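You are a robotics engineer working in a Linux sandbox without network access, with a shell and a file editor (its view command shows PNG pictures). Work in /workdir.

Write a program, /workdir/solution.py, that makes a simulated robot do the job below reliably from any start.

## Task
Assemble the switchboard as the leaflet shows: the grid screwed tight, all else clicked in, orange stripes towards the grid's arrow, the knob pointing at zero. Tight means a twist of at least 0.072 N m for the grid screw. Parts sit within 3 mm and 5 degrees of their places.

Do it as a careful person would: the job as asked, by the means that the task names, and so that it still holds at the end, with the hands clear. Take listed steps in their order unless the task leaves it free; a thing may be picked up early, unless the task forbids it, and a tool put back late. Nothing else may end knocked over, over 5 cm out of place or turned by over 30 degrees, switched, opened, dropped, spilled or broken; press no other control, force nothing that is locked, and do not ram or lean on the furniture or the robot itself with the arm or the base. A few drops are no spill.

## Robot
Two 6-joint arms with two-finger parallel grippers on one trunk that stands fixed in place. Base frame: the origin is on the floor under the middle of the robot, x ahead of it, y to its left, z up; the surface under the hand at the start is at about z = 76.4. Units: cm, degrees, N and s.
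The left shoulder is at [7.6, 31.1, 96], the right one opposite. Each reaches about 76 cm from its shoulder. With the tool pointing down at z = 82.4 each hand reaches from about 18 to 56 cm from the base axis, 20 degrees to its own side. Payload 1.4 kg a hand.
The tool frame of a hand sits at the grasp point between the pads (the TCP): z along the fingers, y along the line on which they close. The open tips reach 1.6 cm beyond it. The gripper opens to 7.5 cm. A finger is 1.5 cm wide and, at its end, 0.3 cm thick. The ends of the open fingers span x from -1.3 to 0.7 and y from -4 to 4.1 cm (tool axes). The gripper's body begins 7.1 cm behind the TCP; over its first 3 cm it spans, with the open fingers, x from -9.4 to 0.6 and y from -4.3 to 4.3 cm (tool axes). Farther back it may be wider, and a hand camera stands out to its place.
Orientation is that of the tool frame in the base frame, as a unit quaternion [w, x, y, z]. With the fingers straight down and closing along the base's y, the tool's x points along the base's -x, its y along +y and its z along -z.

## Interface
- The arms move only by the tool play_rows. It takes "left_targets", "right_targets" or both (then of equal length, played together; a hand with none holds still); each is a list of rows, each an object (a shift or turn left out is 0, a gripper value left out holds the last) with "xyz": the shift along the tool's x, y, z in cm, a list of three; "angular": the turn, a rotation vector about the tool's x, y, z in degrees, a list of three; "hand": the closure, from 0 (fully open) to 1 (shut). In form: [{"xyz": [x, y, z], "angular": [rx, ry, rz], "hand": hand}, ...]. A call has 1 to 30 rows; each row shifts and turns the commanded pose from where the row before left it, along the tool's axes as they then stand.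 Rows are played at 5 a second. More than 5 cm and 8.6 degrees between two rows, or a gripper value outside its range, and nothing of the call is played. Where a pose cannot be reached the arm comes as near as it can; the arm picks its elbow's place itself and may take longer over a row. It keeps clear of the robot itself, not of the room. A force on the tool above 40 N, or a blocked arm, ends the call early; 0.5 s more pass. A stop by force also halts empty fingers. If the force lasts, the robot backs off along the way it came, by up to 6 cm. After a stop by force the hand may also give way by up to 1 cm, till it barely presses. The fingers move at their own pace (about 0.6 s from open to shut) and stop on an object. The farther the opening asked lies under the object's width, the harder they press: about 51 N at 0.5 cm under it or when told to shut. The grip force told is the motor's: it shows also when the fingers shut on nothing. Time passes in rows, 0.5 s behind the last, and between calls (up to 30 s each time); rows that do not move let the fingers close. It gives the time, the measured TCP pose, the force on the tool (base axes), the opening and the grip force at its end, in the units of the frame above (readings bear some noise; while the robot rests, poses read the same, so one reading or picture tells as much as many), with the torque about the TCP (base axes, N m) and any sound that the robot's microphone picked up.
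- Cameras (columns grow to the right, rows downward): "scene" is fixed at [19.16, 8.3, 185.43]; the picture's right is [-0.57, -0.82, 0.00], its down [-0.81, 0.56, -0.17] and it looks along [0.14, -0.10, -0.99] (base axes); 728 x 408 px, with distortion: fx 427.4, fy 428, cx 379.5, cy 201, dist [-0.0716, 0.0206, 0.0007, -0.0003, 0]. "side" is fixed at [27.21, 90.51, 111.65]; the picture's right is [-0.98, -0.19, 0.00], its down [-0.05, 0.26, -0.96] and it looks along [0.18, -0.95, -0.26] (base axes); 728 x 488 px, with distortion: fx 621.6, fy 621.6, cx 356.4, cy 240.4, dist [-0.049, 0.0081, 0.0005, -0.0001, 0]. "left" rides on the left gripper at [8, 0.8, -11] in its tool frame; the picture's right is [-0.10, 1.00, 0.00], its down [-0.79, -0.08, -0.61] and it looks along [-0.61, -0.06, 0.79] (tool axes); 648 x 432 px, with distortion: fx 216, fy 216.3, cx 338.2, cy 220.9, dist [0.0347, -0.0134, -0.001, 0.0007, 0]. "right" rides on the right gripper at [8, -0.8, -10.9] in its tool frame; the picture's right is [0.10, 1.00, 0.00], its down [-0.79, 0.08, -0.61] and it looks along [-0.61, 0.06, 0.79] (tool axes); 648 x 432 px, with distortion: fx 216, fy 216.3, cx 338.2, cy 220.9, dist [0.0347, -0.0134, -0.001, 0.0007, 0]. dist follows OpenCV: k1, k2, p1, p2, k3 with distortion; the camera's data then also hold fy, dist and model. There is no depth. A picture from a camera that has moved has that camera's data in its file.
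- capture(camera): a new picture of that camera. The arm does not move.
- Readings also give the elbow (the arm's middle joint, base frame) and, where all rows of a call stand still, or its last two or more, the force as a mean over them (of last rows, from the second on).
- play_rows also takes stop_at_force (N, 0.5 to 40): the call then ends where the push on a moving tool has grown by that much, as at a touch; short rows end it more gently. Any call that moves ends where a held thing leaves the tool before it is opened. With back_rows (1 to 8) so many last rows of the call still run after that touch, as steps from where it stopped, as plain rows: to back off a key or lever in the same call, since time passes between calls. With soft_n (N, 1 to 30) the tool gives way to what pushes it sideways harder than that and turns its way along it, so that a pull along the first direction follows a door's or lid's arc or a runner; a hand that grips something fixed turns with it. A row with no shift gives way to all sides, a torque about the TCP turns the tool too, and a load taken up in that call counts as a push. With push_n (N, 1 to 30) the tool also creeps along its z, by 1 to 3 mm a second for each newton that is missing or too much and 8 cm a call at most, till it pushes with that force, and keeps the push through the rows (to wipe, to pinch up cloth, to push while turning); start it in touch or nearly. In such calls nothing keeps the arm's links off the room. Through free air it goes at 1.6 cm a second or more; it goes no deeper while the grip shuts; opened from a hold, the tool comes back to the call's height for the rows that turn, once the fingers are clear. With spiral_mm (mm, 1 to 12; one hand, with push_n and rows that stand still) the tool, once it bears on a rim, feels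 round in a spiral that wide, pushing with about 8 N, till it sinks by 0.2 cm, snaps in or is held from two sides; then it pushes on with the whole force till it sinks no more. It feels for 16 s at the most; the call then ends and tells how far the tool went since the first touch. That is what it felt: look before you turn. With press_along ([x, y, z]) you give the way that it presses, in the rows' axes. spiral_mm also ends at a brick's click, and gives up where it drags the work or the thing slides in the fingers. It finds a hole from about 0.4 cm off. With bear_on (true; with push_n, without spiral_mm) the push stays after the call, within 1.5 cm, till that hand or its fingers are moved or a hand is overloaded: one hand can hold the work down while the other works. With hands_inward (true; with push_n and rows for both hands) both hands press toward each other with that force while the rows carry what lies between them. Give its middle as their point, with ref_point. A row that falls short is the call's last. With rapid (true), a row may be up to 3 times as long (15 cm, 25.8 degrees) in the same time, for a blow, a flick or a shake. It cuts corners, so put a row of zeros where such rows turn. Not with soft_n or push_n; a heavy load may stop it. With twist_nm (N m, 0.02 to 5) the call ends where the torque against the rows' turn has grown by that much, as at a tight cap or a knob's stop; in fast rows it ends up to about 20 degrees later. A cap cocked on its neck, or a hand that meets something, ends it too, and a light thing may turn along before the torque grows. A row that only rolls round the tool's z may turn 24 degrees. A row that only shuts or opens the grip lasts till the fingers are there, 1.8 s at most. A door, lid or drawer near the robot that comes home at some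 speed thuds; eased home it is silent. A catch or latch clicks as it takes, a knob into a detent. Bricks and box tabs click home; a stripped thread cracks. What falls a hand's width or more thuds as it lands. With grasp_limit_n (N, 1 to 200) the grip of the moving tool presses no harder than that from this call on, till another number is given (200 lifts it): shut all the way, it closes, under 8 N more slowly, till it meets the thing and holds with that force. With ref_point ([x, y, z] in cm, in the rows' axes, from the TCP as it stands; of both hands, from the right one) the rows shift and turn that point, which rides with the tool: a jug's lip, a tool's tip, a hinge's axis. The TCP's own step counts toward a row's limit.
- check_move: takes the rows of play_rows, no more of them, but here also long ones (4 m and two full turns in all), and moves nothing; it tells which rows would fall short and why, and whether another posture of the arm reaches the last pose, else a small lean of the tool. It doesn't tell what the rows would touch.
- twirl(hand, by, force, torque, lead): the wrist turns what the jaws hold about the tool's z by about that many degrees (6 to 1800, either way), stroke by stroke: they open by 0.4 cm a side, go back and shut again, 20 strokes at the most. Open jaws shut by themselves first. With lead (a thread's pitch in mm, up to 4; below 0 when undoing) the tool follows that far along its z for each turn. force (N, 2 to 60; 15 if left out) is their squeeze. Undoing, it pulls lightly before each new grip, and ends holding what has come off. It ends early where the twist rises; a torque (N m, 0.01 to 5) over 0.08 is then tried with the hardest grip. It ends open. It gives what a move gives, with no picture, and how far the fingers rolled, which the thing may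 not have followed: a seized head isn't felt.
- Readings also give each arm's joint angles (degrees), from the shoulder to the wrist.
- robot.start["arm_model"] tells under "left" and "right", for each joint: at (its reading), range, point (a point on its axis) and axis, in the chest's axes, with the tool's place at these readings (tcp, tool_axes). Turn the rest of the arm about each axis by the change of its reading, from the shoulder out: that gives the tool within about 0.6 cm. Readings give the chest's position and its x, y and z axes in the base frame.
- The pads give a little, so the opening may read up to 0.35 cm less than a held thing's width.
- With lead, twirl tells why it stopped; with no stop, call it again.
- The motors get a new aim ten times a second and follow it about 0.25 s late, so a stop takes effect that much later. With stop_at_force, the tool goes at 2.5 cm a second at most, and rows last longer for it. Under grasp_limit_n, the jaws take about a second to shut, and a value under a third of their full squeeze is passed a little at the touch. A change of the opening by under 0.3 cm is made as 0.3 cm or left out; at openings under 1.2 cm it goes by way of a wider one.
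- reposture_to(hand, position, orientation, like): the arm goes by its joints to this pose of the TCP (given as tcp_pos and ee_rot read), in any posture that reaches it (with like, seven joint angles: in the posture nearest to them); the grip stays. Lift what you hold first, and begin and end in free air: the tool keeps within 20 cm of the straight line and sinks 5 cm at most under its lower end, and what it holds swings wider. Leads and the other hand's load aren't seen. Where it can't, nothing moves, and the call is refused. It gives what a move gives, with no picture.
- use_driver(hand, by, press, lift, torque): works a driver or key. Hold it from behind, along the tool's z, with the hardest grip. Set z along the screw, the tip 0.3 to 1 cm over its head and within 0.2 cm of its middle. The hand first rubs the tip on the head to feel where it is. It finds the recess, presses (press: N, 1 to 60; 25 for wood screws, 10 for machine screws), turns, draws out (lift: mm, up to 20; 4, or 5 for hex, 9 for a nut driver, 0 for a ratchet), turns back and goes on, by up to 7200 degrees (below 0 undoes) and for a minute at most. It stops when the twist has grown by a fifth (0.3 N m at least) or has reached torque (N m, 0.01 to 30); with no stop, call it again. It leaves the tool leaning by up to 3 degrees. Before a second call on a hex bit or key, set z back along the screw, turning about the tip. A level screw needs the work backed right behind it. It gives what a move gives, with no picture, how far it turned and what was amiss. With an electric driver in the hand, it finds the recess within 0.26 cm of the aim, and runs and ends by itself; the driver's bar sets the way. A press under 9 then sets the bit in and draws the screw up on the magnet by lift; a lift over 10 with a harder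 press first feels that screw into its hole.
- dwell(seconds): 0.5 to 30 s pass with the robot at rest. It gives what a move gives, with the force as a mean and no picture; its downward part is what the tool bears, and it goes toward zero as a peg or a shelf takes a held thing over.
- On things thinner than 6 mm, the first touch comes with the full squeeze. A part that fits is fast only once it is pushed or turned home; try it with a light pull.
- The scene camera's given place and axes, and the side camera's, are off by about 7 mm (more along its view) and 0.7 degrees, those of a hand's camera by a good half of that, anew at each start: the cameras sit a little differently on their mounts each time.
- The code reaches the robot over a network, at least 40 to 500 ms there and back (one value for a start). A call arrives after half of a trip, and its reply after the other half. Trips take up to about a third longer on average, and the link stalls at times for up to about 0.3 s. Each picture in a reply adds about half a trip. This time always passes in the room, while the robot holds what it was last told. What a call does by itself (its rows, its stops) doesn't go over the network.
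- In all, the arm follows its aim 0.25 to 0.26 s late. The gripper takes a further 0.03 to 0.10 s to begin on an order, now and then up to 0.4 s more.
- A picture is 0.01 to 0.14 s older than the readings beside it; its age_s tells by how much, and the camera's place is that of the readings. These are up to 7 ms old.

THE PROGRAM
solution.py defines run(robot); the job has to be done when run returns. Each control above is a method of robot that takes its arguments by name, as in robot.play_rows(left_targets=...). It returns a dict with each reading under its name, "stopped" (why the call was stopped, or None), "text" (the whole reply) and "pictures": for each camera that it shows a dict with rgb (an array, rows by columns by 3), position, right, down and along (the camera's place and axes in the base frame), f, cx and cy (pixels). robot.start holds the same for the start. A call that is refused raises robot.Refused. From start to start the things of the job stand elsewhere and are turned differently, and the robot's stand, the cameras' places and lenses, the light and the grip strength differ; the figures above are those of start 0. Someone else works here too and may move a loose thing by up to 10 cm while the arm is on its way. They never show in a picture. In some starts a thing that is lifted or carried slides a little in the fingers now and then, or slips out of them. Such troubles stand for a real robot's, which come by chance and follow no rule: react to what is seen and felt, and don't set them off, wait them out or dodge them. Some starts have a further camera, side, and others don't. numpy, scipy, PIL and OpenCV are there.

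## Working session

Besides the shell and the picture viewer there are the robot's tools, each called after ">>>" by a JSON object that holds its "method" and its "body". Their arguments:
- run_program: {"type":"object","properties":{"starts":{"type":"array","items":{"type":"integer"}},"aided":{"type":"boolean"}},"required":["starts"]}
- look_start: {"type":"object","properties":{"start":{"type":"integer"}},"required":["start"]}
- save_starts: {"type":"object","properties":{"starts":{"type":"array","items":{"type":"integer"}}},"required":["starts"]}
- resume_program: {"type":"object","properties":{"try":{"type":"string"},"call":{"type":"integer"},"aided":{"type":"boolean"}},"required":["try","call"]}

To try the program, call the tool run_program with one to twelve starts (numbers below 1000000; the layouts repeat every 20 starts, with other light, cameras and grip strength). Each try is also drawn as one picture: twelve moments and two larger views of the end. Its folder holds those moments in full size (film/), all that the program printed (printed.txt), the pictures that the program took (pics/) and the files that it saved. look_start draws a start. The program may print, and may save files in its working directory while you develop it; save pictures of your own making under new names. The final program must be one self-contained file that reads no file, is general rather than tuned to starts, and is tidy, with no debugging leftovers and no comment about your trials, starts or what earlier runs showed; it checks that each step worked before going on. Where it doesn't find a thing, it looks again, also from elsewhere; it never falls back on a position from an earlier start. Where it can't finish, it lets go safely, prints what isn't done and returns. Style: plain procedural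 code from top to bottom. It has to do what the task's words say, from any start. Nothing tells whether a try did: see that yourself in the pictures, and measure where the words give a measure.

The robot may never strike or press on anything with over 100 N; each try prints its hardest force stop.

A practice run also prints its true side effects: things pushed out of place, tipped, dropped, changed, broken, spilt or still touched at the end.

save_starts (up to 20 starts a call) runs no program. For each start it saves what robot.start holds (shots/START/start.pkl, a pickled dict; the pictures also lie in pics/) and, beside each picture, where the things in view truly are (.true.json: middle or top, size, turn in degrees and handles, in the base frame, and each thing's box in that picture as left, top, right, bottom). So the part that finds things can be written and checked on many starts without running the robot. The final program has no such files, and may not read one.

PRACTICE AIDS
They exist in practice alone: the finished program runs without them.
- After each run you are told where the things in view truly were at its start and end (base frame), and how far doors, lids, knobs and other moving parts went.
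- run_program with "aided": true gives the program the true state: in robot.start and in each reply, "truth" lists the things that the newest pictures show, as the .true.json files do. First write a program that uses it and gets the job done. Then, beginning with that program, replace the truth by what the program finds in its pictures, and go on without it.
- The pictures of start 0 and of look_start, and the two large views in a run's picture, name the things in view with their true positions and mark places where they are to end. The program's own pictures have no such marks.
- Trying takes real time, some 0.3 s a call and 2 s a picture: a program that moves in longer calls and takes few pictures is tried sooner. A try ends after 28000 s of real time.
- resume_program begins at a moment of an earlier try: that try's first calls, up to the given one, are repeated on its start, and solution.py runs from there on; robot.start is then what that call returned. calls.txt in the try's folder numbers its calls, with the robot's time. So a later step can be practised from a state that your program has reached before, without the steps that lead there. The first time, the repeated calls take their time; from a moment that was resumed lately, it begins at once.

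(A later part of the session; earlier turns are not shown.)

```bash
cd /workdir; cat src/e_track.py src/f_moves.py
```

```text
# ---------------------------------------------------------------- keeping track of the arms' errors and the parts
# One Kalman filter holds both arms' errors and a twist for each thing. Every picture refines them together.

world = Record(robot=None, reply=None, hands=[], things=[], doubt=np.zeros((0, 0)))
TABLE = Record(shape=SHAPES["table"], pose=flat(0, 0, TABLE_Z))
SHELF = Record(shape=solid(block(-15, 17.2, -45, 45, 79.7, 87, "other")), pose=np.eye(4))
Thing = type("Thing", (Record,), dict(__eq__=object.__eq__, __ne__=object.__ne__, __hash__=object.__hash__))


def new_slot(doubts):
    size = len(world.doubt)
    world.doubt = np.pad(world.doubt, (0, len(doubts)))
    world.doubt[size:, size:] = np.diag(np.square(doubts))
    return slice(size, len(world.doubt))


def add_thing(kind, frame, doubts):
    thing = Thing(kind=kind, shape=SHAPES[kind], pose=frame, slot=new_slot(doubts), holder=None, grip=None,
                  host=None, lost=False)
    world.things.append(thing)
    return thing


def root_host(thing):
    return thing if thing.host is None else root_host(thing.host)


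def family(thing):
    """A thing with all that has been put into it."""
    return [thing] + [part for child in world.things if child.host is thing for part in family(child)]


def loosen(thing, doubts):
    """Add to the doubt of a thing's pose, as the six standard deviations of a twist. What sits in it goes along."""
    root = np.zeros((len(world.doubt), 6))
    for part in family(thing):
        root[part.slot] = lever(middle_of(part) - middle_of(thing)) * doubts
    world.doubt += root @ root.T


def put(thing, frame, doubts):
    """Forget what was known of a thing's pose, but for how it sits in its host."""
    change, move = np.eye(len(world.doubt)), frame @ inv(thing.pose)
    parts = family(thing)
    for part in parts:
        part.pose, part.lost = move @ part.pose, False
    for part in parts:
        change[part.slot, thing.slot] -= lever(middle_of(part) - middle_of(thing))
        if thing.host is not None:
            change[part.slot, thing.host.slot] = lever(middle_of(part) - middle_of(thing.host))
    world.doubt = change @ world.doubt @ change.T
    loosen(thing, doubts)


def lever(offset):
    """Turns a twist about a point into the same twist about the point at this offset from it."""
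    result = np.eye(6)
    result[:3, 3:] = np.radians(np.cross(np.eye(3), offset).T)
    return result


def both_axes(frame):
    return np.kron(np.eye(2), frame[:3, :3])


def tool_slopes(hand):
    """How the tool's twist depends on all that the filter holds."""
    tool, slopes = tool_of(hand), np.zeros((6, len(world.doubt)))
    for index, step in enumerate(0.01 * np.eye(len(hand.error))[:REST.stop]):
        slopes[:, hand.slot.start + index] = twist_between(tool, true_pose(hand, hand.joints, hand.error + step)) / 0.01
    return slopes


def thing_slopes(thing, tools):
    """How a thing's twist about its middle depends on all that the filter holds; in a hand it is kept in tool axes."""
    slopes = np.zeros((6, len(world.doubt)))
    slopes[:, thing.slot] = np.eye(6)
    if thing.holder is None:
        return slopes
    tool = tool_of(thing.holder)
    return both_axes(tool) @ slopes + lever(middle_of(thing) - tool[:3, 3]) @ tools[thing.holder.name]


def set_holder(thing, hand):
    """From now on the thing rides with this hand, or with none."""
    tools = {each.name: tool_slopes(each) for each in world.hands}
    change = np.eye(len(world.doubt))
    change[thing.slot] = thing_slopes(thing, tools)
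    if thing.holder is not None:
        thing.holder.held = None
    thing.holder = hand
    if hand is not None:
        tool = tool_of(hand)
        change[thing.slot] = both_axes(tool).T @ (change[thing.slot] - lever(middle_of(thing) - tool[:3, 3]) @ tools[hand.name])
        hand.held, thing.grip = thing, inv(tool) @ thing.pose
    world.doubt = change @ world.doubt @ change.T


def note_joints(hand, joints):
    """The arm has moved: the changeable rest of its error fades, and what it holds goes along."""
    keep = np.exp(-norm((joints - hand.joints) * (1, 1, 1, 0.7, 0.7, 0.4)) / 25 - 0.02)
    rest = np.arange(len(world.doubt))[hand.slot][REST]
    hand.error[REST] *= keep
    world.doubt[rest] *= keep
    world.doubt[:, rest] *= keep
    world.doubt[rest, rest] += (1 - keep ** 2) * ERROR_DOUBT[REST] ** 2
    hand.joints = joints
    if hand.held is not None:
        hand.held.pose = tool_of(hand) @ hand.held.grip


def remember():
    return ([hand.error.copy() for hand in world.hands], [(thing.pose, thing.grip) for thing in world.things],
            world.doubt.copy())


def restore(memory, change=None):
    """Go back to a remembered state, plus a change to it."""
    change = np.zeros(len(memory[2])) if change is None else change
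    world.doubt = memory[2].copy()
    for hand, error in zip(world.hands, memory[0]):
        hand.error = error + change[hand.slot]
    for thing, (frame, grip) in zip(world.things, memory[1]):
        if thing.holder is None:
            thing.pose = nudged(frame, change[thing.slot], carry(frame, thing.shape.middle))
        else:
            thing.grip = nudged(grip, change[thing.slot], carry(grip, thing.shape.middle))
            thing.pose = tool_of(thing.holder) @ thing.grip


def root_of(covariance):
    values, vectors = np.linalg.eigh(covariance)
    return vectors * np.sqrt(np.maximum(values, 0))


def hand_bodies(hand):
    tool = tool_of(hand)
    return [Record(shape=PALM, pose=tool)] + [Record(shape=finger, pose=tool @ flat(0, side * hand.width / 2, 0))
                                              for finger, side in zip(FINGERS, (1, -1))]


def robot_bodies(hand):
    """What of the robot may stand before this hand's camera."""
    bodies = hand_bodies(hand) + [Record(shape=SHELF.shape, pose=flat(0.8, 0, 0))]
    for arm in world.hands:
        joints = arm.shoulder[:3, 3] + np.vstack([np.zeros(3), arm_links(arm.joints)])
        links = [(joints[0], joints[1]), (joints[1], joints[2])] + [(joints[2], tool_of(arm)[:3, 3])] * (arm is not hand)
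        bodies += [Record(shape=LINK, pose=pose(start, turn_onto(UP, end - start))) for start, end in links]
    return bodies


def scenery(but=()):
    """All that is known to lie or stand about."""
    things = [thing for thing in world.things if not thing.lost and thing not in but]
    return things + [TABLE, SHELF] + [Record(shape=SURROUNDINGS, pose=board.pose) for board in world.things[:1]]


def measure_marks(view, bodies, marks, reach):
    """For edge points: what the picture shows across them, and how they move with all that the filter holds."""
    tools = {hand.name: tool_slopes(hand) for hand in world.hands if hand is view.hand or hand.held is not None}
    local, spots, across = place_marks(view, bodies, marks)
    tool = tool_of(view.hand)
    camera = lever(view.pose[:3, 3] - tool[:3, 3]) @ tools[view.hand.name]
    camera[:, view.hand.slot][:, MOUNT] = both_axes(tool)
    slopes = -mark_slopes(view, local, across, view.pose[:3, 3]) @ camera
    for index, body in enumerate(bodies):
        mine = marks.body == index
        slopes[mine] += mark_slopes(view, local[mine], across[mine], middle_of(body)) @ thing_slopes(body, tools)
    return edge_responses(view, spots, across, marks.step, reach) + (slopes,)


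def best_draw(strength, peak, slopes):
    """Of many random moves of the edge points along their slopes, the one that brings most of them onto edges."""
    reach = strength.shape[1] // 2
    left, sizes, right = np.linalg.svd(slopes, full_matrices=False)
    count = max(1, min(6, int((sizes > 0.5 * np.sqrt(len(slopes))).sum())))
    slopes, strength = left[:, :count] * sizes[:count], (np.minimum(strength, 1) * peak).astype(np.float32)
    rows = np.arange(len(slopes))[:, None] * (2 * reach + 1) + reach
    random, mean, spread = np.random.default_rng(0), np.zeros(count), np.eye(count)
    for blur in np.geomspace(max(reach / 7, 1.2), 1.0, 4):
        soft = np.max([np.roll(strength, k, 1) * np.exp(-0.5 * (k / blur) ** 2)
                       for k in range(-int(2.5 * blur), int(2.5 * blur) + 1)], axis=0)
        soft[:, [0, -1]] = 0
        draws = mean + np.vstack([np.zeros(count), random.normal(size=(200 * count, count)) @ spread.T])
        score = soft.ravel()[rows + np.clip(np.rint(slopes @ draws.T), -reach, reach).astype(int)].mean(0)
        best = draws[np.argsort(0.004 * (draws ** 2).sum(1) - score)[:25]]
        mean, spread = best[0], root_of(0.6 * np.atleast_2d(np.cov(best.T)) + 0.0004 * np.eye(count))
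    return mean @ right[:count]


def best_move(strength, peak, exact, slopes, state, scale, pixel_doubt=0.8):
    """The state, in units of its doubt, that best fits the edges near the edge points. Stray edges weigh little."""
    rows, change = np.arange(len(slopes)), np.zeros(len(state))
    for _ in range(5):
        miss = exact - (slopes @ change)[:, None]
        chosen = (peak * strength / (1 + (miss / (1.5 * scale)) ** 2)).argmax(1)
        miss, sure = miss[rows, chosen], np.minimum((peak * strength)[rows, chosen], 1)
        weight = (sure / (1 + (miss / scale) ** 2) / pixel_doubt) ** 2
        normal = slopes.T @ (slopes * weight[:, None]) + np.eye(len(state))
        change += np.linalg.solve(normal, slopes.T @ (weight * miss) - state - change)
    return state + change, normal, (np.abs(miss) < 0.9) & (sure > 0.35)


def fit_things(view, bodies):
    """Update the filter from the bodies' edges in a hand's picture.

    Returns for each body how many edge points should show, and which share of them was found."""
    memory, root = remember(), root_of(world.doubt)
    others, state, spread = hand_bodies(view.hand) + scenery(bodies), np.zeros(len(root)), None
    shown = np.zeros(len(bodies), int)
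    for stage in range(5):
        view.pose = tool_of(view.hand) @ mount_of(view.hand)
        others[:3] = hand_bodies(view.hand)
        if stage < 2 and spread is not None and spread < 4:
            continue
        if stage < 4:
            marks = edge_points(view, bodies, others, 9 if stage < 2 else 5)
        if len(marks.body) < 5:
            restore(memory)
            return shown, shown * 0.0
        if spread is None:
            spread = 2.5 * np.percentile(norm(measure_marks(view, bodies, marks, 1)[3] @ root, axis=1), 75)
        reach = int(np.clip(spread if stage == 0 else spread / 3, 5, 36)) if stage < 2 else (4, 2, 2)[stage - 2]
        strength, peak, exact, slopes = measure_marks(view, bodies, marks, reach)
        if stage < 2 and spread >= 4:
            narrow = (1, 0.4)[stage]
            state = state + narrow * best_draw(strength, peak, narrow * slopes @ root)
        elif stage >= 2:
            state, normal, found = best_move(strength, peak, exact, slopes @ root, state, (1.5, 0.8, 0.5)[stage - 2])
        restore(memory, root @ state)
    world.doubt = root @ np.linalg.solve(normal, root.T)
    view.pose = tool_of(view.hand) @ mount_of(view.hand)
    shown = np.bincount(marks.body, minlength=len(bodies))
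    return shown, np.bincount(marks.body, found, len(bodies)) / np.maximum(shown, 1)


# ---------------------------------------------------------------- where a hand's camera sits, from its view of the fingers

def finger_marks(view, width):
    """Points on the outlines of both fingers, and the picture's direction out of the finger at each."""
    parts = [(a + (b - a) * share, b - a) for a, b in zip(FINGER_OUTLINE[:-1], FINGER_OUTLINE[1:])
             for share in np.linspace(0, 1, int(2.5 * norm(b - a)) + 4)[1:-1]]
    points, ways = np.transpose(parts, (1, 0, 2))
    sides = np.repeat([1, -1], len(points))[:, None]
    mirror = np.where([False, True, False], sides, 1)
    points, ways = np.tile(points + (0, width / 2, 0), (2, 1)) * mirror, np.tile(ways, (2, 1)) * mirror
    spots = project(view, points)
    along = unit(project(view, points + 0.02 * unit(ways)) - spots)
    return carry(inv(view.pose), points), spots, np.c_[along[:, 1], -along[:, 0]] * sides


def fit_mount(nominal, views):
    """The camera's true pose in the tool's frame, its covariance, and the share of the outlines that was found."""
    root = np.eye(6)
    root[:3, :3], root[3:, 3:] = nominal[:3, :3] * (0.25, 0.25, 0.5), 0.25 * np.eye(3)
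    state = np.zeros(6)
    for stage, reach in enumerate((26, 9, 4, 2, 2)):
        found = []
        for view in views:
            view.pose = nudged(nominal, root @ state)
            local, spots, across = finger_marks(view, view.width)
            found.append(edge_responses(view, spots, across, np.ones((len(spots), 3)), reach)
                         + (-mark_slopes(view, local, across, view.pose[:3, 3]) @ root,))
        strength, peak, exact, slopes = map(np.concatenate, zip(*found))
        if stage < 2:
            narrow = (1, 0.35)[stage]
            state = state + narrow * best_draw(strength, peak, narrow * slopes)
        else:
            state, normal, found = best_move(strength, peak, exact, slopes, state, reach / 3, 0.45)
    return nudged(nominal, root @ state), root @ np.linalg.solve(normal, root.T), found.mean()


# ---------------------------------------------------------------- moving the arms

FULL_OPENING = 7.5


def note(reply):
    """Take over the readings of a reply."""
    world.reply = reply
    for hand in world.hands:
        hand.read = pose(reply[hand.name + "_tcp_pos"],
                         Rotation.from_quat(np.roll(reply[hand.name + "_ee_rot"], -1)).as_matrix())
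        hand.width, hand.squeeze = reply[hand.name + "_width"], reply[hand.name + "_grip_force"]
        hand.force = np.array(reply.get(hand.name + "_mean force", reply[hand.name + "_ft_force"]), float)
        hand.torque = np.array(reply[hand.name + "_torque"], float)
        if hand.last_read is None or np.abs(hand.read - hand.last_read).max() > 0.025:
            hand.last_read = hand.read
            note_joints(hand, arm_joints(inv(hand.shoulder) @ hand.read))
    return reply


def meet_robot(robot):
    world.robot, start = robot, robot.start
    chest = pose(start["chest position"], np.transpose(start["chest axes"]))
    for name in ("left", "right"):
        points = carry(chest, start["arm_model"][name]["point"])
        world.hands.append(Record(name=name, shoulder=flat(*points[0, :2], points[1, 2]), error=ERROR_MEAN.copy(),
                                  slot=new_slot(ERROR_DOUBT), joints=np.zeros(6), last_read=None, held=None, mounts=[],
                                  parked=True, calibrated=False))
    note(start)
    for hand in world.hands:
        hand.mount = inv(hand.read) @ make_view(start["pictures"][hand.name]).pose


def mean_pose(frames):
    return nudged(frames[0], np.median([twist_between(frames[0], frame) for frame in frames], axis=0))


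def take_view(hand):
    """A picture from the hand's camera. Its place is steadier than the tool's reading, so the joints follow it."""
    view = make_view(world.robot.capture(camera=hand.name)["pictures"][hand.name])
    hand.mounts.append(inv(hand.read) @ view.pose)
    note_joints(hand, arm_joints(inv(hand.shoulder) @ view.pose @ inv(mean_pose(hand.mounts))))
    view.hand, view.width, view.pose = hand, hand.width, tool_of(hand) @ mount_of(hand)
    view.robot = robot_bodies(hand)
    return view


def between(start, end, step=4.5, swing=8.0):
    """Poses along the straight way from one pose to another, the first left out."""
    twist = twist_between(start, end)
    count = int(max(1, np.ceil(max(norm(twist[:3]) / step, norm(twist[3:]) / swing))))
    return [nudged(start, twist * (index + 1) / count) for index in range(count)]


def rows_through(hand, joints):
    rows, last = [], hand.shoulder @ arm_pose(hand.joints)
    for frame in hand.shoulder @ arm_pose(np.array(joints)):
        for stop in between(last, frame, 4.9, 8.5):
            step = inv(last) @ stop
            rows.append(dict(xyz=step[:3, 3].tolist(), angular=turn_vector(step).tolist()))
            last = stop
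    return rows


def play(hand, rows, **options):
    """Plays rows; tells whether they all ran."""
    for first in range(0, len(rows), 30):
        try:
            reply = note(world.robot.play_rows(**{hand.name + "_targets": rows[first:first + 30]}, **options))
        except world.robot.Refused:
            return False
        if reply["stopped"] or "out of reach" in reply["text"]:
            world.stop = reply["text"]
            return False
    return True


def slide(hand, *tools, step=4.5, swing=8.0, **options):
    """Move the tool straight through these true poses, unless that would stretch the arm; tells whether it got there."""
    way = [tool_of(hand)]
    for tool in tools:
        way += between(way[-1], tool, step, swing)
    joints, world.stop = joints_for(hand, way[1:]), ""
    if joint_room(joints[-1]) < min(-2, joint_room(hand.joints) - 0.5):
        return False
    return play(hand, rows_through(hand, joints), **options)


def settle(hand, tool, within=0.07, tries=4):
    """The joints' friction leaves the tool a little off its aim: close the gap. Tells whether nothing was in the way."""
    for _ in range(tries):
        miss = twist_between(tool_of(hand), tool)
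        if norm(miss[:3]) < within and norm(miss[3:]) < 8 * within:
            break
        if not slide(hand, tool) or norm(hand.force) > 22:
            return False
    return True


def closure(opening):
    return float(np.clip(1 - opening / FULL_OPENING, 0, 1))


def set_opening(hand, opening, **options):
    play(hand, [dict(hand=closure(opening))], **options)


def calibrate_camera(hand):
    """Measure how the camera sits on the hand; tells whether enough of the fingers' outline showed."""
    views = []
    for opening in (3.0, 5.0, FULL_OPENING):
        set_opening(hand, opening)
        views.append(take_view(hand))
    hand.mount, world.doubt[hand.slot, hand.slot][MOUNT, MOUNT], share = fit_mount(mean_pose(hand.mounts), views)
    return share > 0.55
```

```bash
cd /workdir; cat src/j_plan.py; cat dev/live.py; cat sec; cat dev/ins.py | head -50
```

```text
# ---------------------------------------------------------------- choosing how to take a part and where to put it

# A pinch: the yaw of the hand about the part, the point between the pads, the width there, a cost,
# and whether the part can go home held like this.
PINCHES = dict(
    grid=[(90, (0, y, 1.0), 1.3, abs(y) / 7, True) for y in (-3.5, 0, 3.5)]
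    + [(0, (x, 0, 0.26), 2.8, 1.5, True) for x in (-3.7, 3.7)],
    plate=[(90, (0, y, 2.27), 1.4, abs(y) / 7, True) for y in (-4, 0, 4)]
    + [(0, (x, y, 1.4), 3.2, 2, False) for x in (-4, 4) for y in (-8.15, 8.15)],
    knob=[(0, (0, 0, 0.85), 2.7, 0, True)],
    screw=[(0, (0, 0, 1.4), 0.8, 0, True), (0, (0, 0, 0.45), 0.35, 1, False)],
    **{kind: [(90, (0, 0, 2.05), 4.6, 0, True), (0, (0, 0, 2.05), 2 * SHAPES[kind].high[1], 0.7, False)]
       for kind in sum(LOOKALIKES, ())})

# Where on the pads that point may lie (the tool's x and z), and a cost.
CONTACTS = ((0.1, 1.08, 0), (-0.3, 1.08, 0.05), (0.15, 1.35, 0.2), (0.4, 1.22, 0.15), (-0.6, 0.98, 0.15),
            (0.52, 1.42, 0.5), (-0.33, 1.4, 0.5))
ROUND, EITHER_WAY = ("screw", "knob"), ("screw", "fuse", "indicator")
STAGING_COST, BENCH = 2.5, np.array([40.0, 0.0, 0.0])


@functools.lru_cache(None)
def grips_of(kind):
    """All tool poses in a part's frame, but for turns that leave the part's shape as it is."""
    grips, body = [], Record(shape=SHAPES[kind], pose=np.eye(4))
    for yaw, centre, width, cost, final in PINCHES[kind]:
        pitch, contact = lattice(range(-180, 180, 4 if kind == "screw" else 6), range(len(CONTACTS))).T
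        x, z, more = np.array(CONTACTS)[contact.astype(int)].T
        tools = pointing(centre, yaw, pitch) @ poses(-np.c_[x, 0 * x, z], np.eye(3))
        free = clearance(world.hands[0], tools, width + 0.5, [body]) > 0.07
        grips += [Record(tool=tools[k], centre=np.array(centre, float), yaw=yaw, width=width,
                         cost=cost + more[k] if free[k] else np.inf, final=final and free[k] and abs(pitch[k]) < 55)
                  for k in range(len(tools))]
    return grips


def ease(hand, tools, floor, height_at, least_room=3):
    """A cost for each tool pose; it is infinite where the arm cannot get there or the hand plainly meets something."""
    points, berth = hand_points(hand, 1.5)
    outer, bulk = ConvexHull(points).vertices, np.vstack([PALM_POINTS[::3], carry(hand.mount, CAMERA_POINTS)])
    cost, some = np.full(tools.shape[:-2], np.inf), tools[..., 2, 2] < -0.5
    lowest = (tools[some][:, 2] @ np.c_[points[outer], np.ones(len(outer))].T - berth[outer]).min(1)
    some[some] = lowest > np.broadcast_to(floor, cost.shape)[some]
    tools = tools[some]
    room, tilt = joint_room(joints_for(hand, tools)), np.degrees(np.arccos(np.clip(-tools[:, 2, 2], -1, 1)))
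    placed = bulk @ np.swapaxes(tools[:, :3, :3], 1, 2) + tools[:, None, :3, 3]
    fits = (room > least_room) & (placed[..., 2] > height_at(placed) + 0.6).all(1)
    cost[some] = np.where(fits, 6 / (np.abs(room) + 3) + 0.35 * (tilt / 45) ** 2, np.inf)
    return cost


def seat_costs(hand, part, tools, grips, height_at):
    """For each turn of the part and each grip: the cost of putting it home. A steep tool and camera are best."""
    cost = ease(hand, tools, BOARD_Z + 2, height_at, 4) + [0 if grip.final else np.inf for grip in grips]
    sight = -tools[..., 2, :3] @ unit((0, 0, 1.2) - hand.mount[:3, 3])
    tilt, slant = (np.degrees(np.arccos(np.clip(cosine, -1, 1))) for cosine in (-tools[..., 2, 2], sight))
    cost += (np.maximum(tilt - 20, 0) / 16) ** 2 + 0.6 * (slant / 45) ** 2
    widths = np.broadcast_to([grip.width for grip in grips], cost.shape)
    for width in np.unique(widths[np.isfinite(cost)]):
        for opening in (width - 0.2, loose_opening(width)):
            some = np.isfinite(cost) & (widths == width)
            if some.any():
                cost[some] += np.where(clearance(hand, tools[some], opening, obstacles(part)) > 0.03, 0, np.inf)
    return cost


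def loose_opening(width):
    return max(width + 0.55, 1.6)


def free_places(part, seat, height_at):
    """A few level places with room round them, handy for both arms, where the part can be set down: x, y, z, cost."""
    half, ways = part.shape.high[:2], circle(0, 0, 1, 32)
    extent = 1 / np.abs(ways @ seat[:2, :2] / half).max(1) if part.shape.radius > 6 else np.full(32, norm(half))
    places = lattice(np.arange(20 + extent[0], 58, 1.5), np.arange(-42, 43, 1.5))
    level, margins = height_at(places), np.arange(-extent.max(), 12, 0.7)
    rings = np.maximum(extent + margins[:, None], 0)[..., None] * ways
    rises = height_at(places[:, None, None] + rings) - level[:, None, None]
    uneven, crowded = (np.abs(rises) > 0.1).mean(2), (rises > 1.2).mean(2)
    cost = (6 * uneven[:, margins < 3.5].mean(1) + 4 * crowded.mean(1) + 0.8 * (level < BOARD_Z - 0.1)
            + norm(places - seat[:2, 3], axis=1) / 40 + (np.maximum(norm(places - (6, 0), axis=1) - 30, 0) / 25) ** 2
            + (places[:, 1] / 35) ** 2 + np.maximum(28 - places[:, 0], 0) / 4)
    cost[uneven[:, margins < 1.3].any(1) | (level > BOARD_Z + 0.1)] = np.inf
    chosen = []
    while len(chosen) < 8 and np.isfinite(cost.min()):
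        chosen.append(np.r_[places[cost.argmin()], level[cost.argmin()], cost.min()])
        cost[norm(places - chosen[-1][:2], axis=1) < 8] = np.inf
    return np.reshape(chosen, (-1, 4))


def stages_of(part, seat, places, yaw):
    """Ways to set the part down when the hand has this yaw about it: the poses in which it is let go, slightly
    tipped perhaps, and those in which it comes to rest. A large part stays square to its seat."""
    shape, axis = part.shape, turn((0, 0, yaw))[:, 1]
    rests = (78, -78) if part.kind == "screw" else (0,) if shape.radius > 6 else (0, 90, -90, 180)
    tips = (0, 20, -20, 42, -42) if part.kind == "screw" else (0,) if shape.radius > 6 else (0, 8, -8, 16, -16)
    headings = yaw_of(seat) + np.arange(0, 360, 180 if shape.radius > 6 else 24)
    place, heading, rest = lattice(range(len(places)), headings, rests).T
    place = places[place.astype(int)]

    def frames(angles):
        axes = turns(2, heading) @ Rotation.from_rotvec(np.outer(np.radians(angles), axis)).as_matrix()
        lowest = (axes[:, 2] @ (shape.corners - shape.middle).T).min(1)
        return poses(place[:, :3] - np.outer(lowest, UP) - axes @ shape.middle, axes)

    return Record(rest=frames(rest), release=np.array([frames(rest + tip * np.sign(rest + 0.1)) for tip in tips]),
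                  floor=place[:, 2], cost=0.4 * place[:, 3] + np.abs(tips)[:, None] / max(max(tips), 1))


def onward_costs(stages, grips, seats, seat, height_at):
    """For each turn of the part: what it would cost to get it home from each stage, or a guess where it can't be."""
    useful = np.flatnonzero(np.isfinite(seats).any((0, 1)))
    tilt = np.degrees(np.arccos(np.clip(stages.rest[:, 2, 2], -1, 1)))
    best = np.tile(9 + tilt / 22 + norm(stages.rest[:, :2, 3] - seat[:2, 3], axis=1) / 12, (seats.shape[1], 1))
    for (index, hand), half in itertools.product(enumerate(world.hands), (0, 1)) if len(useful) else ():
        tools = stages.rest[:, None] @ (flat(0, 0, 0, 180 * half) @ np.array([grips[g].tool for g in useful]))
        picks = ease(hand, tools, stages.floor[:, None] + 0.03, height_at, 6) + [grips[g].cost for g in useful]
        turned = np.roll(seats[index], half * seats.shape[1] // 2, axis=0)[:, useful]
        best = np.minimum(best, (picks + turned[:, None]).min(2))
    return best


def way_out(hand, tool, opening, bodies, ways):
    """The first of the shifts by which the open hand can come to the tool pose and leave it."""
    for way in ways:
        tools = poses(tool[:3, 3] + np.vstack([np.outer((0, 0.15, 0.4, 0.7, 1), way), way + UP]), tool[:3, :3])
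        if (joint_room(joints_for(hand, tools[:-1])) > 1).all() and (clearance(hand, tools, opening, bodies) > 0.03).all():
            return way
    return None


def approach_of(hand, part, tool, width):
    """The opening with which to come to the part, and the shift that leads away from it; None if there is no room."""
    others, back = obstacles(part), -tool[:3, 2]
    sideways, corners = unit(np.cross(tool[:3, 1], UP)), carry(part.pose, part.shape.corners)
    sideways *= np.sign(sideways[0])
    ways = [3.5 * UP, 3.5 * back, 2 * UP + 2 * unit(back * (1, 1, 0)), 4 * sideways + 1.5 * UP, 5.5 * sideways + 0.1 * UP]
    least = min(0.9, gaps(corners, [SHELF]).min() - 0.12)
    ways = [way for way in ways if min(gaps(corners + shift, [SHELF]).min() for shift in (way / 3, way, way + 3 * UP)) > least]
    if clearance(hand, tool[None], width, others)[0] > 0.03:
        for opening in np.minimum(width + np.array([1.6, 0.9, 2.6]), FULL_OPENING):
            way = way_out(hand, tool, opening, others + [part], ways)
            if way is not None:
                return opening, way
    return None


def best_stage(plan, part, stages, spin, turned, height_at):
    """Adds to the plan where to set the part down, should it not go home at once; returns the cost from there on."""
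    plan.release = None
    if stages is not None:
        tools = stages.release @ inv(plan.hold @ turned)
        costs = STAGING_COST + stages.cost + stages.onward[spin] + ease(plan.hand, tools, stages.floor + 0.03, height_at)
        for at in zip(*np.unravel_index(np.argsort(costs, axis=None)[:6], costs.shape)):
            if costs[at] < np.inf and way_out(plan.hand, tools[at], plan.width + 1.2, obstacles(part), [3.5 * UP]) is not None:
                plan.release, plan.rest = tools[at], stages.rest[at[1]] @ inv(turned)
                plan.floor = stages.floor[at[1]]
                return costs[at]
    return np.inf


def plan_move(part, seat, unease=0.0):
    """The best way to move the part: home if that goes well, else to a place where it lies better.

    Unease adds chance to the costs, so that what has failed is not simply done again."""
    grips, spins = grips_of(part.kind), np.arange(0, 360, 15 if part.kind in ROUND else 180)
    turned = poses(np.zeros(3), turns(2, spins))
    held = np.array([grip.tool for grip in grips])
    heights, wide_heights = relief(obstacles(part), BENCH, 60, 0.6), relief(obstacles(part), BENCH, 60, 1.0, 5)
    seats = np.array([seat_costs(hand, part, (seat @ turned)[:, None] @ held, grips, heights) for hand in world.hands])
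    seat_spin = np.indices(seats.shape)[1]
    if part.kind in EITHER_WAY:
        seat_spin[:], seats[:] = seats.argmin(1)[:, None], seats.min(1)[:, None]
    places = free_places(part, seat, heights)
    stages = {yaw: stages_of(part, seat, places, yaw) for yaw in {grip.yaw for grip in grips} if len(places)}
    for each in stages.values():
        each.onward = onward_costs(each, grips, seats, seat, wide_heights)
    least = STAGING_COST + min((each.onward.min() + each.cost.min() for each in stages.values()), default=np.inf)

    # A lying screw that is out of reach for a square pinch is fetched askew; the fingers turn it as they close.
    askew = range(-110, 115, 5) if part.kind == "screw" and abs(part.pose[2, 2]) < 0.96 else (0,)
    random, offers = np.random.default_rng(int(100 * unease)), []
    floor = min(carry(part.pose, part.shape.corners)[:, 2].min(), BOARD_Z) - 0.9 * (part.kind != "screw")
    for (index, hand), skew in itertools.product(enumerate(world.hands), askew):
        pivot = carry(part.pose, grips[0].centre)
        frames = nudged(part.pose, np.r_[0, 0, 0, 0, 0, skew], pivot) @ turned
        level = np.argsort(np.abs(frames[:, 2, 1]))[:2 if skew else None]
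        tools = frames[level, None] @ held
        picks = (ease(hand, tools, floor, heights, 1.5) + [grip.cost for grip in grips] + np.sqrt(abs(skew)) / 2 + 0.2 * hand.parked
                 + 4 * np.abs(tools[..., 2, 1]) + unease * random.random((len(level), len(grips) // len(CONTACTS))).repeat(len(CONTACTS), 1))
        direct = seats[index, level] + (np.inf if skew else 0)
        offers += [(picks[s, g] + min(direct[s, g], least), picks[s, g], direct[s, g], index, level[s], g, tools[s, g])
                   for s, g in np.argwhere(np.isfinite(picks))]
    best = Record(cost=np.inf)
    for bound, pick, direct, index, s, g, tool in sorted(offers, key=lambda offer: offer[0])[:4000]:
        if bound > best.cost - 0.1:
            break
        hand, grip = world.hands[index], grips[g]
        plan = Record(hand=hand, grip=inv(part.pose) @ tool, hold=inv(turned[s] @ grip.tool), width=grip.width,
                      centre=carry(turned[s], grip.centre), spin=flat(0, 0, 0, spins[seat_spin[index, s, g]] - spins[s]))
        staged = best_stage(plan, part, stages.get(grip.yaw), s, turned[s], wide_heights)
        plan.cost, plan.home = pick + min(direct, staged), direct <= staged
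        approach = approach_of(hand, part, tool, grip.width) if plan.cost < best.cost else None
        if approach is not None:
            best, (plan.opening, plan.away) = plan, approach
    return best if np.isfinite(best.cost) else None
# development harness: runs src/*.py with logging, saved pictures and saved states
import os,sys,time,pickle,functools,traceback,glob,copyreg
os.environ.setdefault('OPENBLAS_NUM_THREADS','1')
import env
from env import *
np.set_printoptions(suppress=True,linewidth=200,precision=2)
env.Thing.__module__='env'
L=Record(depth=0,calls=0,pics=0,truth=[],t=0,cpu=time.process_time(),last='')
def out(*a): print(f"{L.t:5.0f} c{L.calls:<4d}"+'  '*L.depth,*a)
class Spy:
    def __init__(s,r): s.r=r; s.start=r.start; s.Refused=r.Refused
    def __getattr__(s,k):
        f=getattr(s.r,k)
        def g(**kw):
            try: o=f(**kw)
            except s.Refused as e: out('REFUSED',str(e)[:200]); raise
            L.calls+=1; L.t=o.get('time',L.t)
            if 'truth' in o: L.truth=o['truth']
            if k=='capture': L.pics+=1; L.pic=o['pictures'][kw['camera']]
            extra=[l for l in o['text'].split('\n') if l and l!='heard: snap' and 'torque grew' not in l and not l.startswith(('time:','left_','right_','chest','left joints','right joints','stops so far'))]
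            if extra and k!='capture': out('said:',' | '.join(extra).replace('; the commanded pose is now the measured one','')[:230])
            return o
        return g
def nm(t): return t.kind if hasattr(t,'kind') else str(t)
def where(t): return f"{t.kind}{middle_of(t).round(1).tolist()} yaw {yaw_of(t.pose):.0f} tilt {angle_between(t.pose[:3,2],UP):.0f}"+(' LOST' if t.lost else '')
def truth_of(t):
    B=[b for b in truth_bodies(L.truth) if b.kind=='box']; T=[x for x in L.truth if NAMES.get(x['name'])==t.kind]
    if not B or not T or world.things[1].lost: return ''
    M=world.things[1].pose@inv(B[0].pose); c=min(T,key=lambda x:norm(carry(M,x['centre'])-middle_of(t)))
    return f" TRUE d{carry(M,c['centre'])-middle_of(t)} yaw {wrap(c['yaw']+90+yaw_of(M)):.0f} tilt {c['tilt']}"
def audit():
    B=[x for x in L.truth if x['name']=='surface box'] or [x for x in L.truth if x['name']=='module grid']
    if not B: return out('AUDIT no box')
    G=flat(*B[0]['centre'][:2],0,B[0]['yaw']+90); r=[]; want=dict(grid=81.1,screw=80.5,rocker=81.2,indicator=81.05,fuse=81.1,socket=80.9,regulator=81.4,knob=83.15,plate=81.8)
    for t in world.things:
        T=[x for x in L.truth if NAMES.get(x['name'])==t.kind]
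        if t.kind not in want: continue
        if not T: r.append(t.kind[:3]+'?'); continue
        s=(t.base.seat@t.seat if t.kind=='knob' else t.seat)[:2,3]*(t.kind!='grid'); c=min(T,key=lambda x:norm(carry(inv(G),x['centre'])[:2]-s))
        d=carry(inv(G),c['centre'])-np.r_[s,want[t.kind]]; y=0 if t.kind=='screw' else wrap(c['yaw']-B[0]['yaw'],180 if t.kind in('fuse','indicator') else 360)
        if t.kind=='screw' and norm(d)>10: r.append('scr?')
        elif norm(d)>.17 or abs(y)>2 or c['tilt']>1: r.append(f"{t.kind} {d} yaw {y} tilt {c['tilt']}")
    out('AUDIT',*r)
def save(name):
    d={k:v for k,v in world.__dict__.items() if k not in('robot','reply','view')}
    pickle.dump(dict(world=d,calls=L.calls,pics=L.pics),open(name+'.state','wb')); out('== state',name)
def wrapf(name,before=None,after=None,nest=True):
    f=getattr(env,name)
    def g(*a,**k):
        if before: before(*a,**k)
        L.depth+=nest
        try: r=f(*a,**k)
        finally: L.depth-=nest
        if after: after(r,*a,**k)
        return r
    setattr(env,name,g)
def dump_view(v):
    ok,jpg=cv2.imencode('.png',np.asarray(L.pic['rgb'])[...,::-1])
    pickle.dump(dict(png=jpg,pic={k:x for k,x in L.pic.items() if k!='rgb'},pose=v.pose,hand=v.hand.name,tool=tool_of(v.hand),width=v.hand.width,joints=[h.joints for h in world.hands],
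        things=[(t.kind,t.pose,t.lost) for t in world.things],before=L.before,shares=[(t.kind,t.holder is not None,*x) for t,x in v.shares.items()],truth=L.truth),open(f'p{L.pics:03d}.pk','wb'))
def b_look(v,ignore=()):
    L.before=pickle.dumps(dict(world={k:x for k,x in world.__dict__.items() if k not in('robot','reply','view','things')},things=[{k:x for k,x in t.__dict__.items() if k in('kind','pose','slot','grip','lost')}|dict(host=t.host and world.things.index(t.host),holder=t.holder and t.holder.name) for t in world.things],ignore=[world.things.index(t) for t in ignore]))
def a_look(r,v,ignore=()):
    dump_view(v)
    out(f'. p{L.pics}',v.hand.name[0],' '.join(f'{t.kind[:3]}:{n}/{s:.1f}' for t,(n,s) in v.shares.items() if t.holder or (n>=30 and s<.45)),*(['MISSED',*map(nm,v.missed)] if v.missed else []),'ALL OFF'*int(v.all_off))
def a_afresh(r,v,g):
    d=twist_between(L.was,g[0].pose,g[0].shape.middle)
    if norm(d[:3])>.15 or norm(d[3:])>1.5: out('afresh',g[0].kind,d,'%d/%.2f'%overall(r.values()))
def a_plan(p,part,*a):
    if p is None: return out('plan NONE')
    out('plan',p.hand.name,'HOME' if p.home else 'stage',f'cost {p.cost:.1f} tilt {angle_between((part.pose@p.grip)[:3,2],-UP):.0f} hold {angle_between(p.hold[:3,2],-UP):.0f} w{p.width:.1f} open {p.opening:.1f} pad',carry(p.hold,p.centre)[[0,2]],'away',p.away,*([] if p.home else ['rest',p.rest[:3,3],round(angle_between(p.rest[:3,2],UP))]))
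def hook():
    wrapf('refine',before=b_look,after=a_look,nest=False); wrapf('fit_afresh',before=lambda v,g:setattr(L,'was',g[0].pose),after=a_afresh,nest=False)
    wrapf('calibrate_camera',after=lambda r,h:out('calibrate',h.name,r),nest=False)
    wrapf('get_ready',after=lambda r:(out('ready',r,where(world.things[0]),where(world.things[1]),*[f'{h.error[:6]} {h.error[6:12]}' for h in world.hands]),save('ready')))
    wrapf('seek',before=lambda t,near=None:out('seek',*map(nm,t)),after=lambda r,t,near=None:(out('seek ->',r),[out('  ',where(x),truth_of(x)) for x in t]))
    wrapf('inspect',after=lambda r,t:out('inspect',r,where(t),truth_of(t)))
    wrapf('plan_move',after=a_plan)
    wrapf('take',after=lambda r,t,p:out('take',r,'w',p.hand.width,'g',p.hand.squeeze,*(['slip',twist_between(p.hold,t.grip,p.centre),truth_of(t)] if t.holder else [])))
    wrapf('set_down',after=lambda r,t,*a:out('set_down',where(t)))
    wrapf('line_up',after=lambda r,t,p:out('line_up',r,'off',twist_between(seat_of(t)@p.spin,t.pose),truth_of(t)))
    wrapf('press',after=lambda r,h,f,*a,**k:(h.held or (not 0.5<h.width<1.1 and (r or f in(4,30) or L.__dict__.get('v')))) and out('press',f,*k,r,'F',h.force.round(),'h %.2f'%env.height_over_seat(h.held,Record(hand=h)) if h.held else 'z %.2f'%tool_of(h)[2,3]),nest=False)
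    wrapf('put_home',after=lambda r,t,p:out('put_home',r,'off',twist_between(seat_of(t),t.pose),truth_of(t)))
    wrapf('refit_screw',after=lambda r,s,*a:out('refit %.2f cov %.0f'%(r.share,r.covered),twist_between(s.pose,r.pose,(0,0,1.4))),nest=False)
    wrapf('fit_part',before=lambda t:(save('%02d%s'%(L.calls,t.kind)),out('FIT',t.kind)),after=lambda r,t:out('FIT',t.kind,'->',r,'cpu %.0f'%time.process_time()))
    wrapf('tighten',before=lambda t:(save('%02dtighten'%L.calls),out('TIGHTEN')),after=lambda r,t:out('TIGHTEN ->',r,where(world.things[1]),truth_of(t)))
    wrapf('turn_stroke',after=lambda r,s,h,*a:(r is not False or a[3] is not env.RUNNING) and out('turned',a[3],r,'total %.0f'%s.turned,*[(x['centre'][2],x['yaw']) for x in L.truth if x['name'] in('surface box','grid screw')]),nest=False)
    wrapf('click_in',after=lambda r,t,h:out('click_in',r,truth_of(t)))
    old=env.exact_support; L.es=[]
    def es(*a): r=old(*a); L.es.append(r[0]); return r
    env.exact_support=es
    wrapf('faces_right',before=lambda *a:L.es.clear(),after=lambda r,t,v:t.kind in VARIANTS and (not r or L.es[0]-max(L.es[1:])<150) and out('faces',r,'%.0f vs %.0f'%(L.es[0],max(L.es[1:]))),nest=False)
    wrapf('assemble',after=lambda r:(out('RESULT',r),hasattr(world.things[2],'seat') and audit()),nest=False)
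    wrapf('best_stroke',after=lambda r,p:out('stroke',*([r[1].name,*np.round(r[2:])] if r else ['NONE'])))
    wrapf('feel_tip',after=lambda r,t,p:out('felt',truth_of(t)))
    wrapf('set_opening',after=lambda r,h,o,**k:L.__dict__.get('v') and o==0 and out('shut',h.width,h.squeeze),nest=False)
    wrapf('travel',after=lambda r,h,*a:r or out('travel FAILED',h.name),nest=False)
env.MOST_FAILURES=4
def start(robot,state=None):
    sys.stdout=open('log.txt','w',buffering=1); hook(); spy=Spy(robot); L.truth=robot.start.get('truth',[])
    if state:
        d=pickle.load(open(state,'rb')); world.__dict__.update(d['world']); world.robot=spy; L.calls,L.pics=d['calls'],d['pics']
        for t in world.things: t.shape=SHAPES[t.kind]
        note(robot.start if 'left_tcp_pos' in robot.start else spy.dwell(seconds=.5))
    return spy
def guarded(f,*a):
    try: f(*a)
    except Exception: traceback.print_exc(file=sys.stdout); sys.__stdout__.write('CRASH\n')
    out('END cpu %.0f pics %d'%(time.process_time(),L.pics))
def keep_going():
    f,t=env.fit_part,env.tighten
    def safe(g,p):
        try: g(p)
        except Exception:
            traceback.print_exc(file=sys.stdout); sys.__stdout__.write('CRASH\n')
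            for h in world.hands:
                if h.held: env.let_go(h,3)
        return True
    env.fit_part=lambda p: safe(f,p) and (p.kind!='grid' or p.host is not None); env.tighten=lambda s: s.host is None or safe(t,s)
def full(robot):
    spy=start(robot); keep_going(); guarded(env.run,spy)
def rest(robot,state):
    """resume from a '<call><kind>.state' and do all that is left"""
    spy=start(robot,state); keep_going()
    def go():
        S=things_of('screw'); order=[things_of('grid')[0],*S,*sorted(things_of('rocker'),key=lambda p:-p.seat[1,3]),*[things_of(k)[0] for k in('fuse','indicator','socket','regulator','knob','plate')]]
        for p in order:
            if p.host is None: env.fit_part(p)
            if p is S[1] and 'rocker' not in state and ('screw' in state or 'grid' in state or 'tighten' in state): [env.tighten(s) for s in S]
        for h in world.hands: env.park(h)
        env.look_at(middle_of(world.things[1]),24); audit()
    guarded(go)
#!/bin/bash
# sec RUN START KIND [k]: the log of the k-th fit of that kind, without plain looks
awk -v K="$3" -v N="${4:-1}" '($0 ~ "FIT "K"$" || (K=="tighten" && $0 ~ /TIGHTEN$/)){n++} n==N{print} n==N && ($0 ~ "FIT "K" ->" || $0 ~ /TIGHTEN ->/){exit}' /workdir/runs/$1_start$2/log.txt | grep -v -E "^ *[0-9]+ c[0-9]+ +\. p[0-9]+ [lr] *([a-z]{3}:[0-9]+/(0.[6-9]|1.0) *)?$" | grep -v "${X:-xxxx}" | sed -E 's/ +/ /g; s/\[ /[/g; s/ \]/]/g; s/^ //' | cut -d' ' -f2- | cut -c1-${W:-170} | head -${N:-30}
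import re,glob,sys
for f in sorted(glob.glob(f'/workdir/runs/{sys.argv[1]}_start*/log.txt')):
    s=f.split('start')[1].split('/')[0]; row=None
    if s in sys.argv[2:]: continue
    for l in open(f):
        l=re.sub(r'\s+',' ',l); m=re.search(r'FIT (\w+) $',l)
        if m: kind=m[1]
        m=re.search(r'HOME .*hold (\d+)',l)
        if m: hold=m[1]
        m=re.search(r'(c\d+) line_up True.*TRUE d\[(.*)\] yaw \S+ tilt (\d+)',l)
        if m: row=[s,m[1],kind[:3],'ho'+hold,'e'+','.join('%.1f'%float(x) for x in m[2].split()).replace('-0.0','0').replace('0.0','0'),'t'+m[3]]
        if row is None: continue
        m=re.search(r'press (\d+) (spiral_mm )?(\w+) F \[(.*)\] ([hz]) (\S+)',l)
        if m and m[5]=='h': row.append(('S' if m[2] else 'h')+m[6]+'!'*(m[3]=='True'))
        elif m and m[3]=='True': row.append('!'+m[1])
        elif m and m[1]=='30': row.append('x')
        m=re.search(r'put_home (\w+)(.*TRUE d\[(.*)\] yaw \S+ tilt (\d+))?',l)
        if m:
            if kind not in('grid','screw') and not (m[1]=='True' and 'x' not in row and not any(r[0]=='S' for r in row) and kind=='rocker'): print(*row,'OK' if m[1]=='True' else 'FAIL',*([m[3].split()[2],'t'+m[4]] if m[1]!='True' and m[2] else []))
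            row=None
```

```bash
cd /workdir; sed -i 's/-v N="${4:-1}"/-v N="${4:-1}"/; s/head -${N:-30}/head -${L:-30}/' sec; L=60 W=150 ./sec 036 8 screw 1
```

```text
c90 FIT screw
c95 inspect True screw[62.5, -14.7, 77.3] yaw -161 tilt 179 TRUE d[-0.15 -0.02 -0.] yaw 69 tilt 180
c95 plan right stage cost 19.0 tilt 31 hold 148 w0.3 open 2.0 pad [0.1 1.08] away [0. 0. 3.5] rest [33.42 -1.06 77.46] 78
c98 refit 0.85 cov 78 [0.12 0.14 0.11 -0.02 0.12 -0.01]
c100 refit 0.87 cov 57 [0.06 -0.02 0.04 0.02 0.06 -0.01]
c104 take True w 0.26 g 51.1 slip [0.1 0. -0.1 0. 0.2 0.] TRUE d[-0.39 -0.14 -0.24] yaw 68 tilt 180
c110 set_down screw[34.1, -1.5, 77.6] yaw 146 tilt 78
c114 inspect True screw[34.0, -1.4, 77.6] yaw -40 tilt 76 TRUE d[-0.04 0.04 0.04] yaw 130 tilt 78
c114 plan right stage cost 16.6 tilt 0 hold 76 w0.8 open 2.4 pad [0.4 1.22] away [0. 0. 3.5] rest [31.85 -1.47 77.47] 78
c117 refit 0.65 cov 104 [-0.09 0.02 0. -0.17 -0.17 1.59]
c119 refit 0.71 cov 119 [-0.09 0.05 0.02 -0.18 -0.27 -1.76]
c124 take True w 0.77 g 50.9 slip [-0.05 0. 0.04 0. -0.33 -0.] TRUE d[-0.03 -0.05 0.04] yaw 134 tilt 78
c130 set_down screw[31.1, -1.5, 77.6] yaw -178 tilt 78
c134 inspect True screw[31.4, -1.4, 77.6] yaw -172 tilt 78 TRUE d[-0.1 0.01 0.07] yaw -5 tilt 78
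c134 plan right stage cost 16.6 tilt 6 hold 72 w0.8 open 2.4 pad [0.15 1.35] away [0. 0. 3.5] rest [34.85 -1.47 77.47] 78
c137 refit 0.72 cov 100 [0.14 0. 0.03 -0.08 0.49 -0.7]
c140 refit 0.72 cov 116 [0.06 -0.05 0. -0.04 0.58 3.21]
c145 take True w 0.77 g 51.3 slip [-0.01 0. 0.01 0. 0.04 -0.] TRUE d[-0.36 0.01 -0.02] yaw -3 tilt 78
c151 set_down screw[34.1, -1.5, 77.6] yaw -178 tilt 78
c155 inspect True screw[33.8, -1.5, 77.7] yaw -178 tilt 76 TRUE d[-0.06 0.05 0.01] yaw -11 tilt 78
c155 plan right stage cost 16.6 tilt 0 hold 76 w0.8 open 2.4 pad [0.4 1.22] away [0. 0. 3.5] rest [31.8 1.21 77.47] 78
c157 refit 0.78 cov 102 [0.04 -0.04 0. 0.03 0.02 2.3]
c159 refit 0.73 cov 125 [-0.05 0.02 -0.02 -0.09 0.15 -5.46]
c164 take True w 0.78 g 50.4 slip [-0.09 0. -0.01 0. 0.16 0.] TRUE d[-0.08 0.22 -0.06] yaw -16 tilt 78
c171 set_down screw[31.1, 1.5, 77.6] yaw 158 tilt 78
c173 afresh rocker [0.06 0.05 -0.01 0.04 -0. -1.79] 65/0.83
c175 inspect True screw[31.3, 1.5, 77.6] yaw 157 tilt 74 TRUE d[-0.16 -0.04 0.03] yaw -36 tilt 78
c175 plan right stage cost 16.6 tilt 2 hold 76 w0.8 open 2.4 pad [0.4 1.22] away [0. 0. 3.5] rest [31.8 1.21 77.47] 78
c177 refit 0.73 cov 101 [0.06 -0.09 0. 0.12 0.2 2.44]
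c179 afresh indicator [-0.11 0.18 0. -0.03 -0.08 -4.53] 51/0.67
c179 refit 0.71 cov 120 [0.04 -0.06 -0. 0.08 0.25 -0.38]
c184 take True w 0.77 g 50.6 slip [-0.12 0. 0.1 0. -0.12 -0.] TRUE d[-0.24 0.01 0.06] yaw -33 tilt 78
c191 set_down screw[31.1, 1.5, 77.6] yaw 158 tilt 78
c195 inspect True screw[31.0, 1.5, 77.7] yaw 160 tilt 73 TRUE d[-0.16 -0.08 -0.] yaw -33 tilt 78
c195 plan right stage cost 16.6 tilt 3 hold 76 w0.8 open 2.4 pad [0.4 1.22] away [0. 0. 3.5] rest [31.8 1.21 77.47] 78
c197 refit 0.74 cov 100 [0.07 -0.05 0. 0.1 0.28 0.13]
c199 refit 0.72 cov 121 [0.02 -0.04 -0.01 0.13 0.29 1.49]
c204 take True w 0.77 g 51.0 slip [-0.11 0. 0.05 0. -0.24 -0.] TRUE d[-0.18 -0.04 -0.04] yaw -31 tilt 78
c211 set_down screw[31.1, 1.5, 77.6] yaw 158 tilt 78
c215 inspect True screw[31.2, 1.7, 77.6] yaw 158 tilt 75 TRUE d[-0.13 -0.14 0.03] yaw -34 tilt 78
c215 plan right stage cost 16.6 tilt 1 hold 76 w0.8 open 2.4 pad [0.4 1.22] away [0. 0. 3.5] rest [31.8 1.21 77.47] 78
c218 refit 0.79 cov 101 [0.08 -0.07 0.01 0.15 0.33 0.8]
c220 refit 0.74 cov 121 [0.1 -0.1 0.02 0.2 0.4 2.91]
c225 take True w 0.26 g 51.3 slip [-0.01 0. 0.08 0. -0.22 -0.] TRUE d[-0.52 0.15 0.05] yaw -34 tilt 77
c232 set_down screw[31.1, 1.5, 77.6] yaw 158 tilt 78
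c236 inspect True screw[30.7, 1.9, 77.7] yaw 158 tilt 73 TRUE d[-0.16 -0.14 0.01] yaw -35 tilt 78
c236 plan right stage cost 16.6 tilt 3 hold 76 w0.8 open 2.4 pad [0.4 1.22] away [0. 0. 3.5] rest [34.85 -1.47 77.47] 78
c239 refit 0.73 cov 100 [0.05 -0.05 -0.01 0.13 0.18 2.93]
c241 refit 0.69 cov 122 [0.04 -0.01 -0.01 0.04 0.35 -4.76]
c246 take True w 0.76 g 50.4 slip [-0.05 0. 0.06 0. -0.22 -0.] TRUE d[-0.28 0.01 -0.06] yaw -37 tilt 78
c252 set_down screw[34.1, -1.5, 77.6] yaw -178 tilt 78
c256 inspect True screw[34.0, -1.7, 77.7] yaw -178 tilt 77 TRUE d[-0.06 -0.04 0.] yaw -11 tilt 78
c256 plan right stage cost 16.6 tilt 1 hold 76 w0.8 open 2.4 pad [0.4 1.22] away [0. 0. 3.5] rest [34.85 -1.47 77.47] 78
c259 refit 0.80 cov 104 [0.07 -0.04 0. -0.02 0.33 -0.86]
c261 refit 0.71 cov 121 [-0.02 -0.02 -0.02 -0.02 0.3 -0.8]
c266 take True w 0.77 g 50.8 slip [0.04 0. 0.02 0. 0.37 -0.] TRUE d[-0.15 0.14 0.04] yaw -15 tilt 76
c272 set_down screw[34.1, -1.5, 77.6] yaw -178 tilt 78
c276 inspect True screw[34.0, -1.6, 77.7] yaw -178 tilt 77 TRUE d[-0.11 -0.08 0.02] yaw -11 tilt 78
c276 plan right stage cost 16.7 tilt 1 hold 76 w0.8 open 2.4 pad [0.4 1.22] away [0. 0. 3.5] rest [31.8 2.71 77.47] 78
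c278 refit 0.75 cov 103 [0.08 -0.04 0. -0.04 0.46 -1.69]
```

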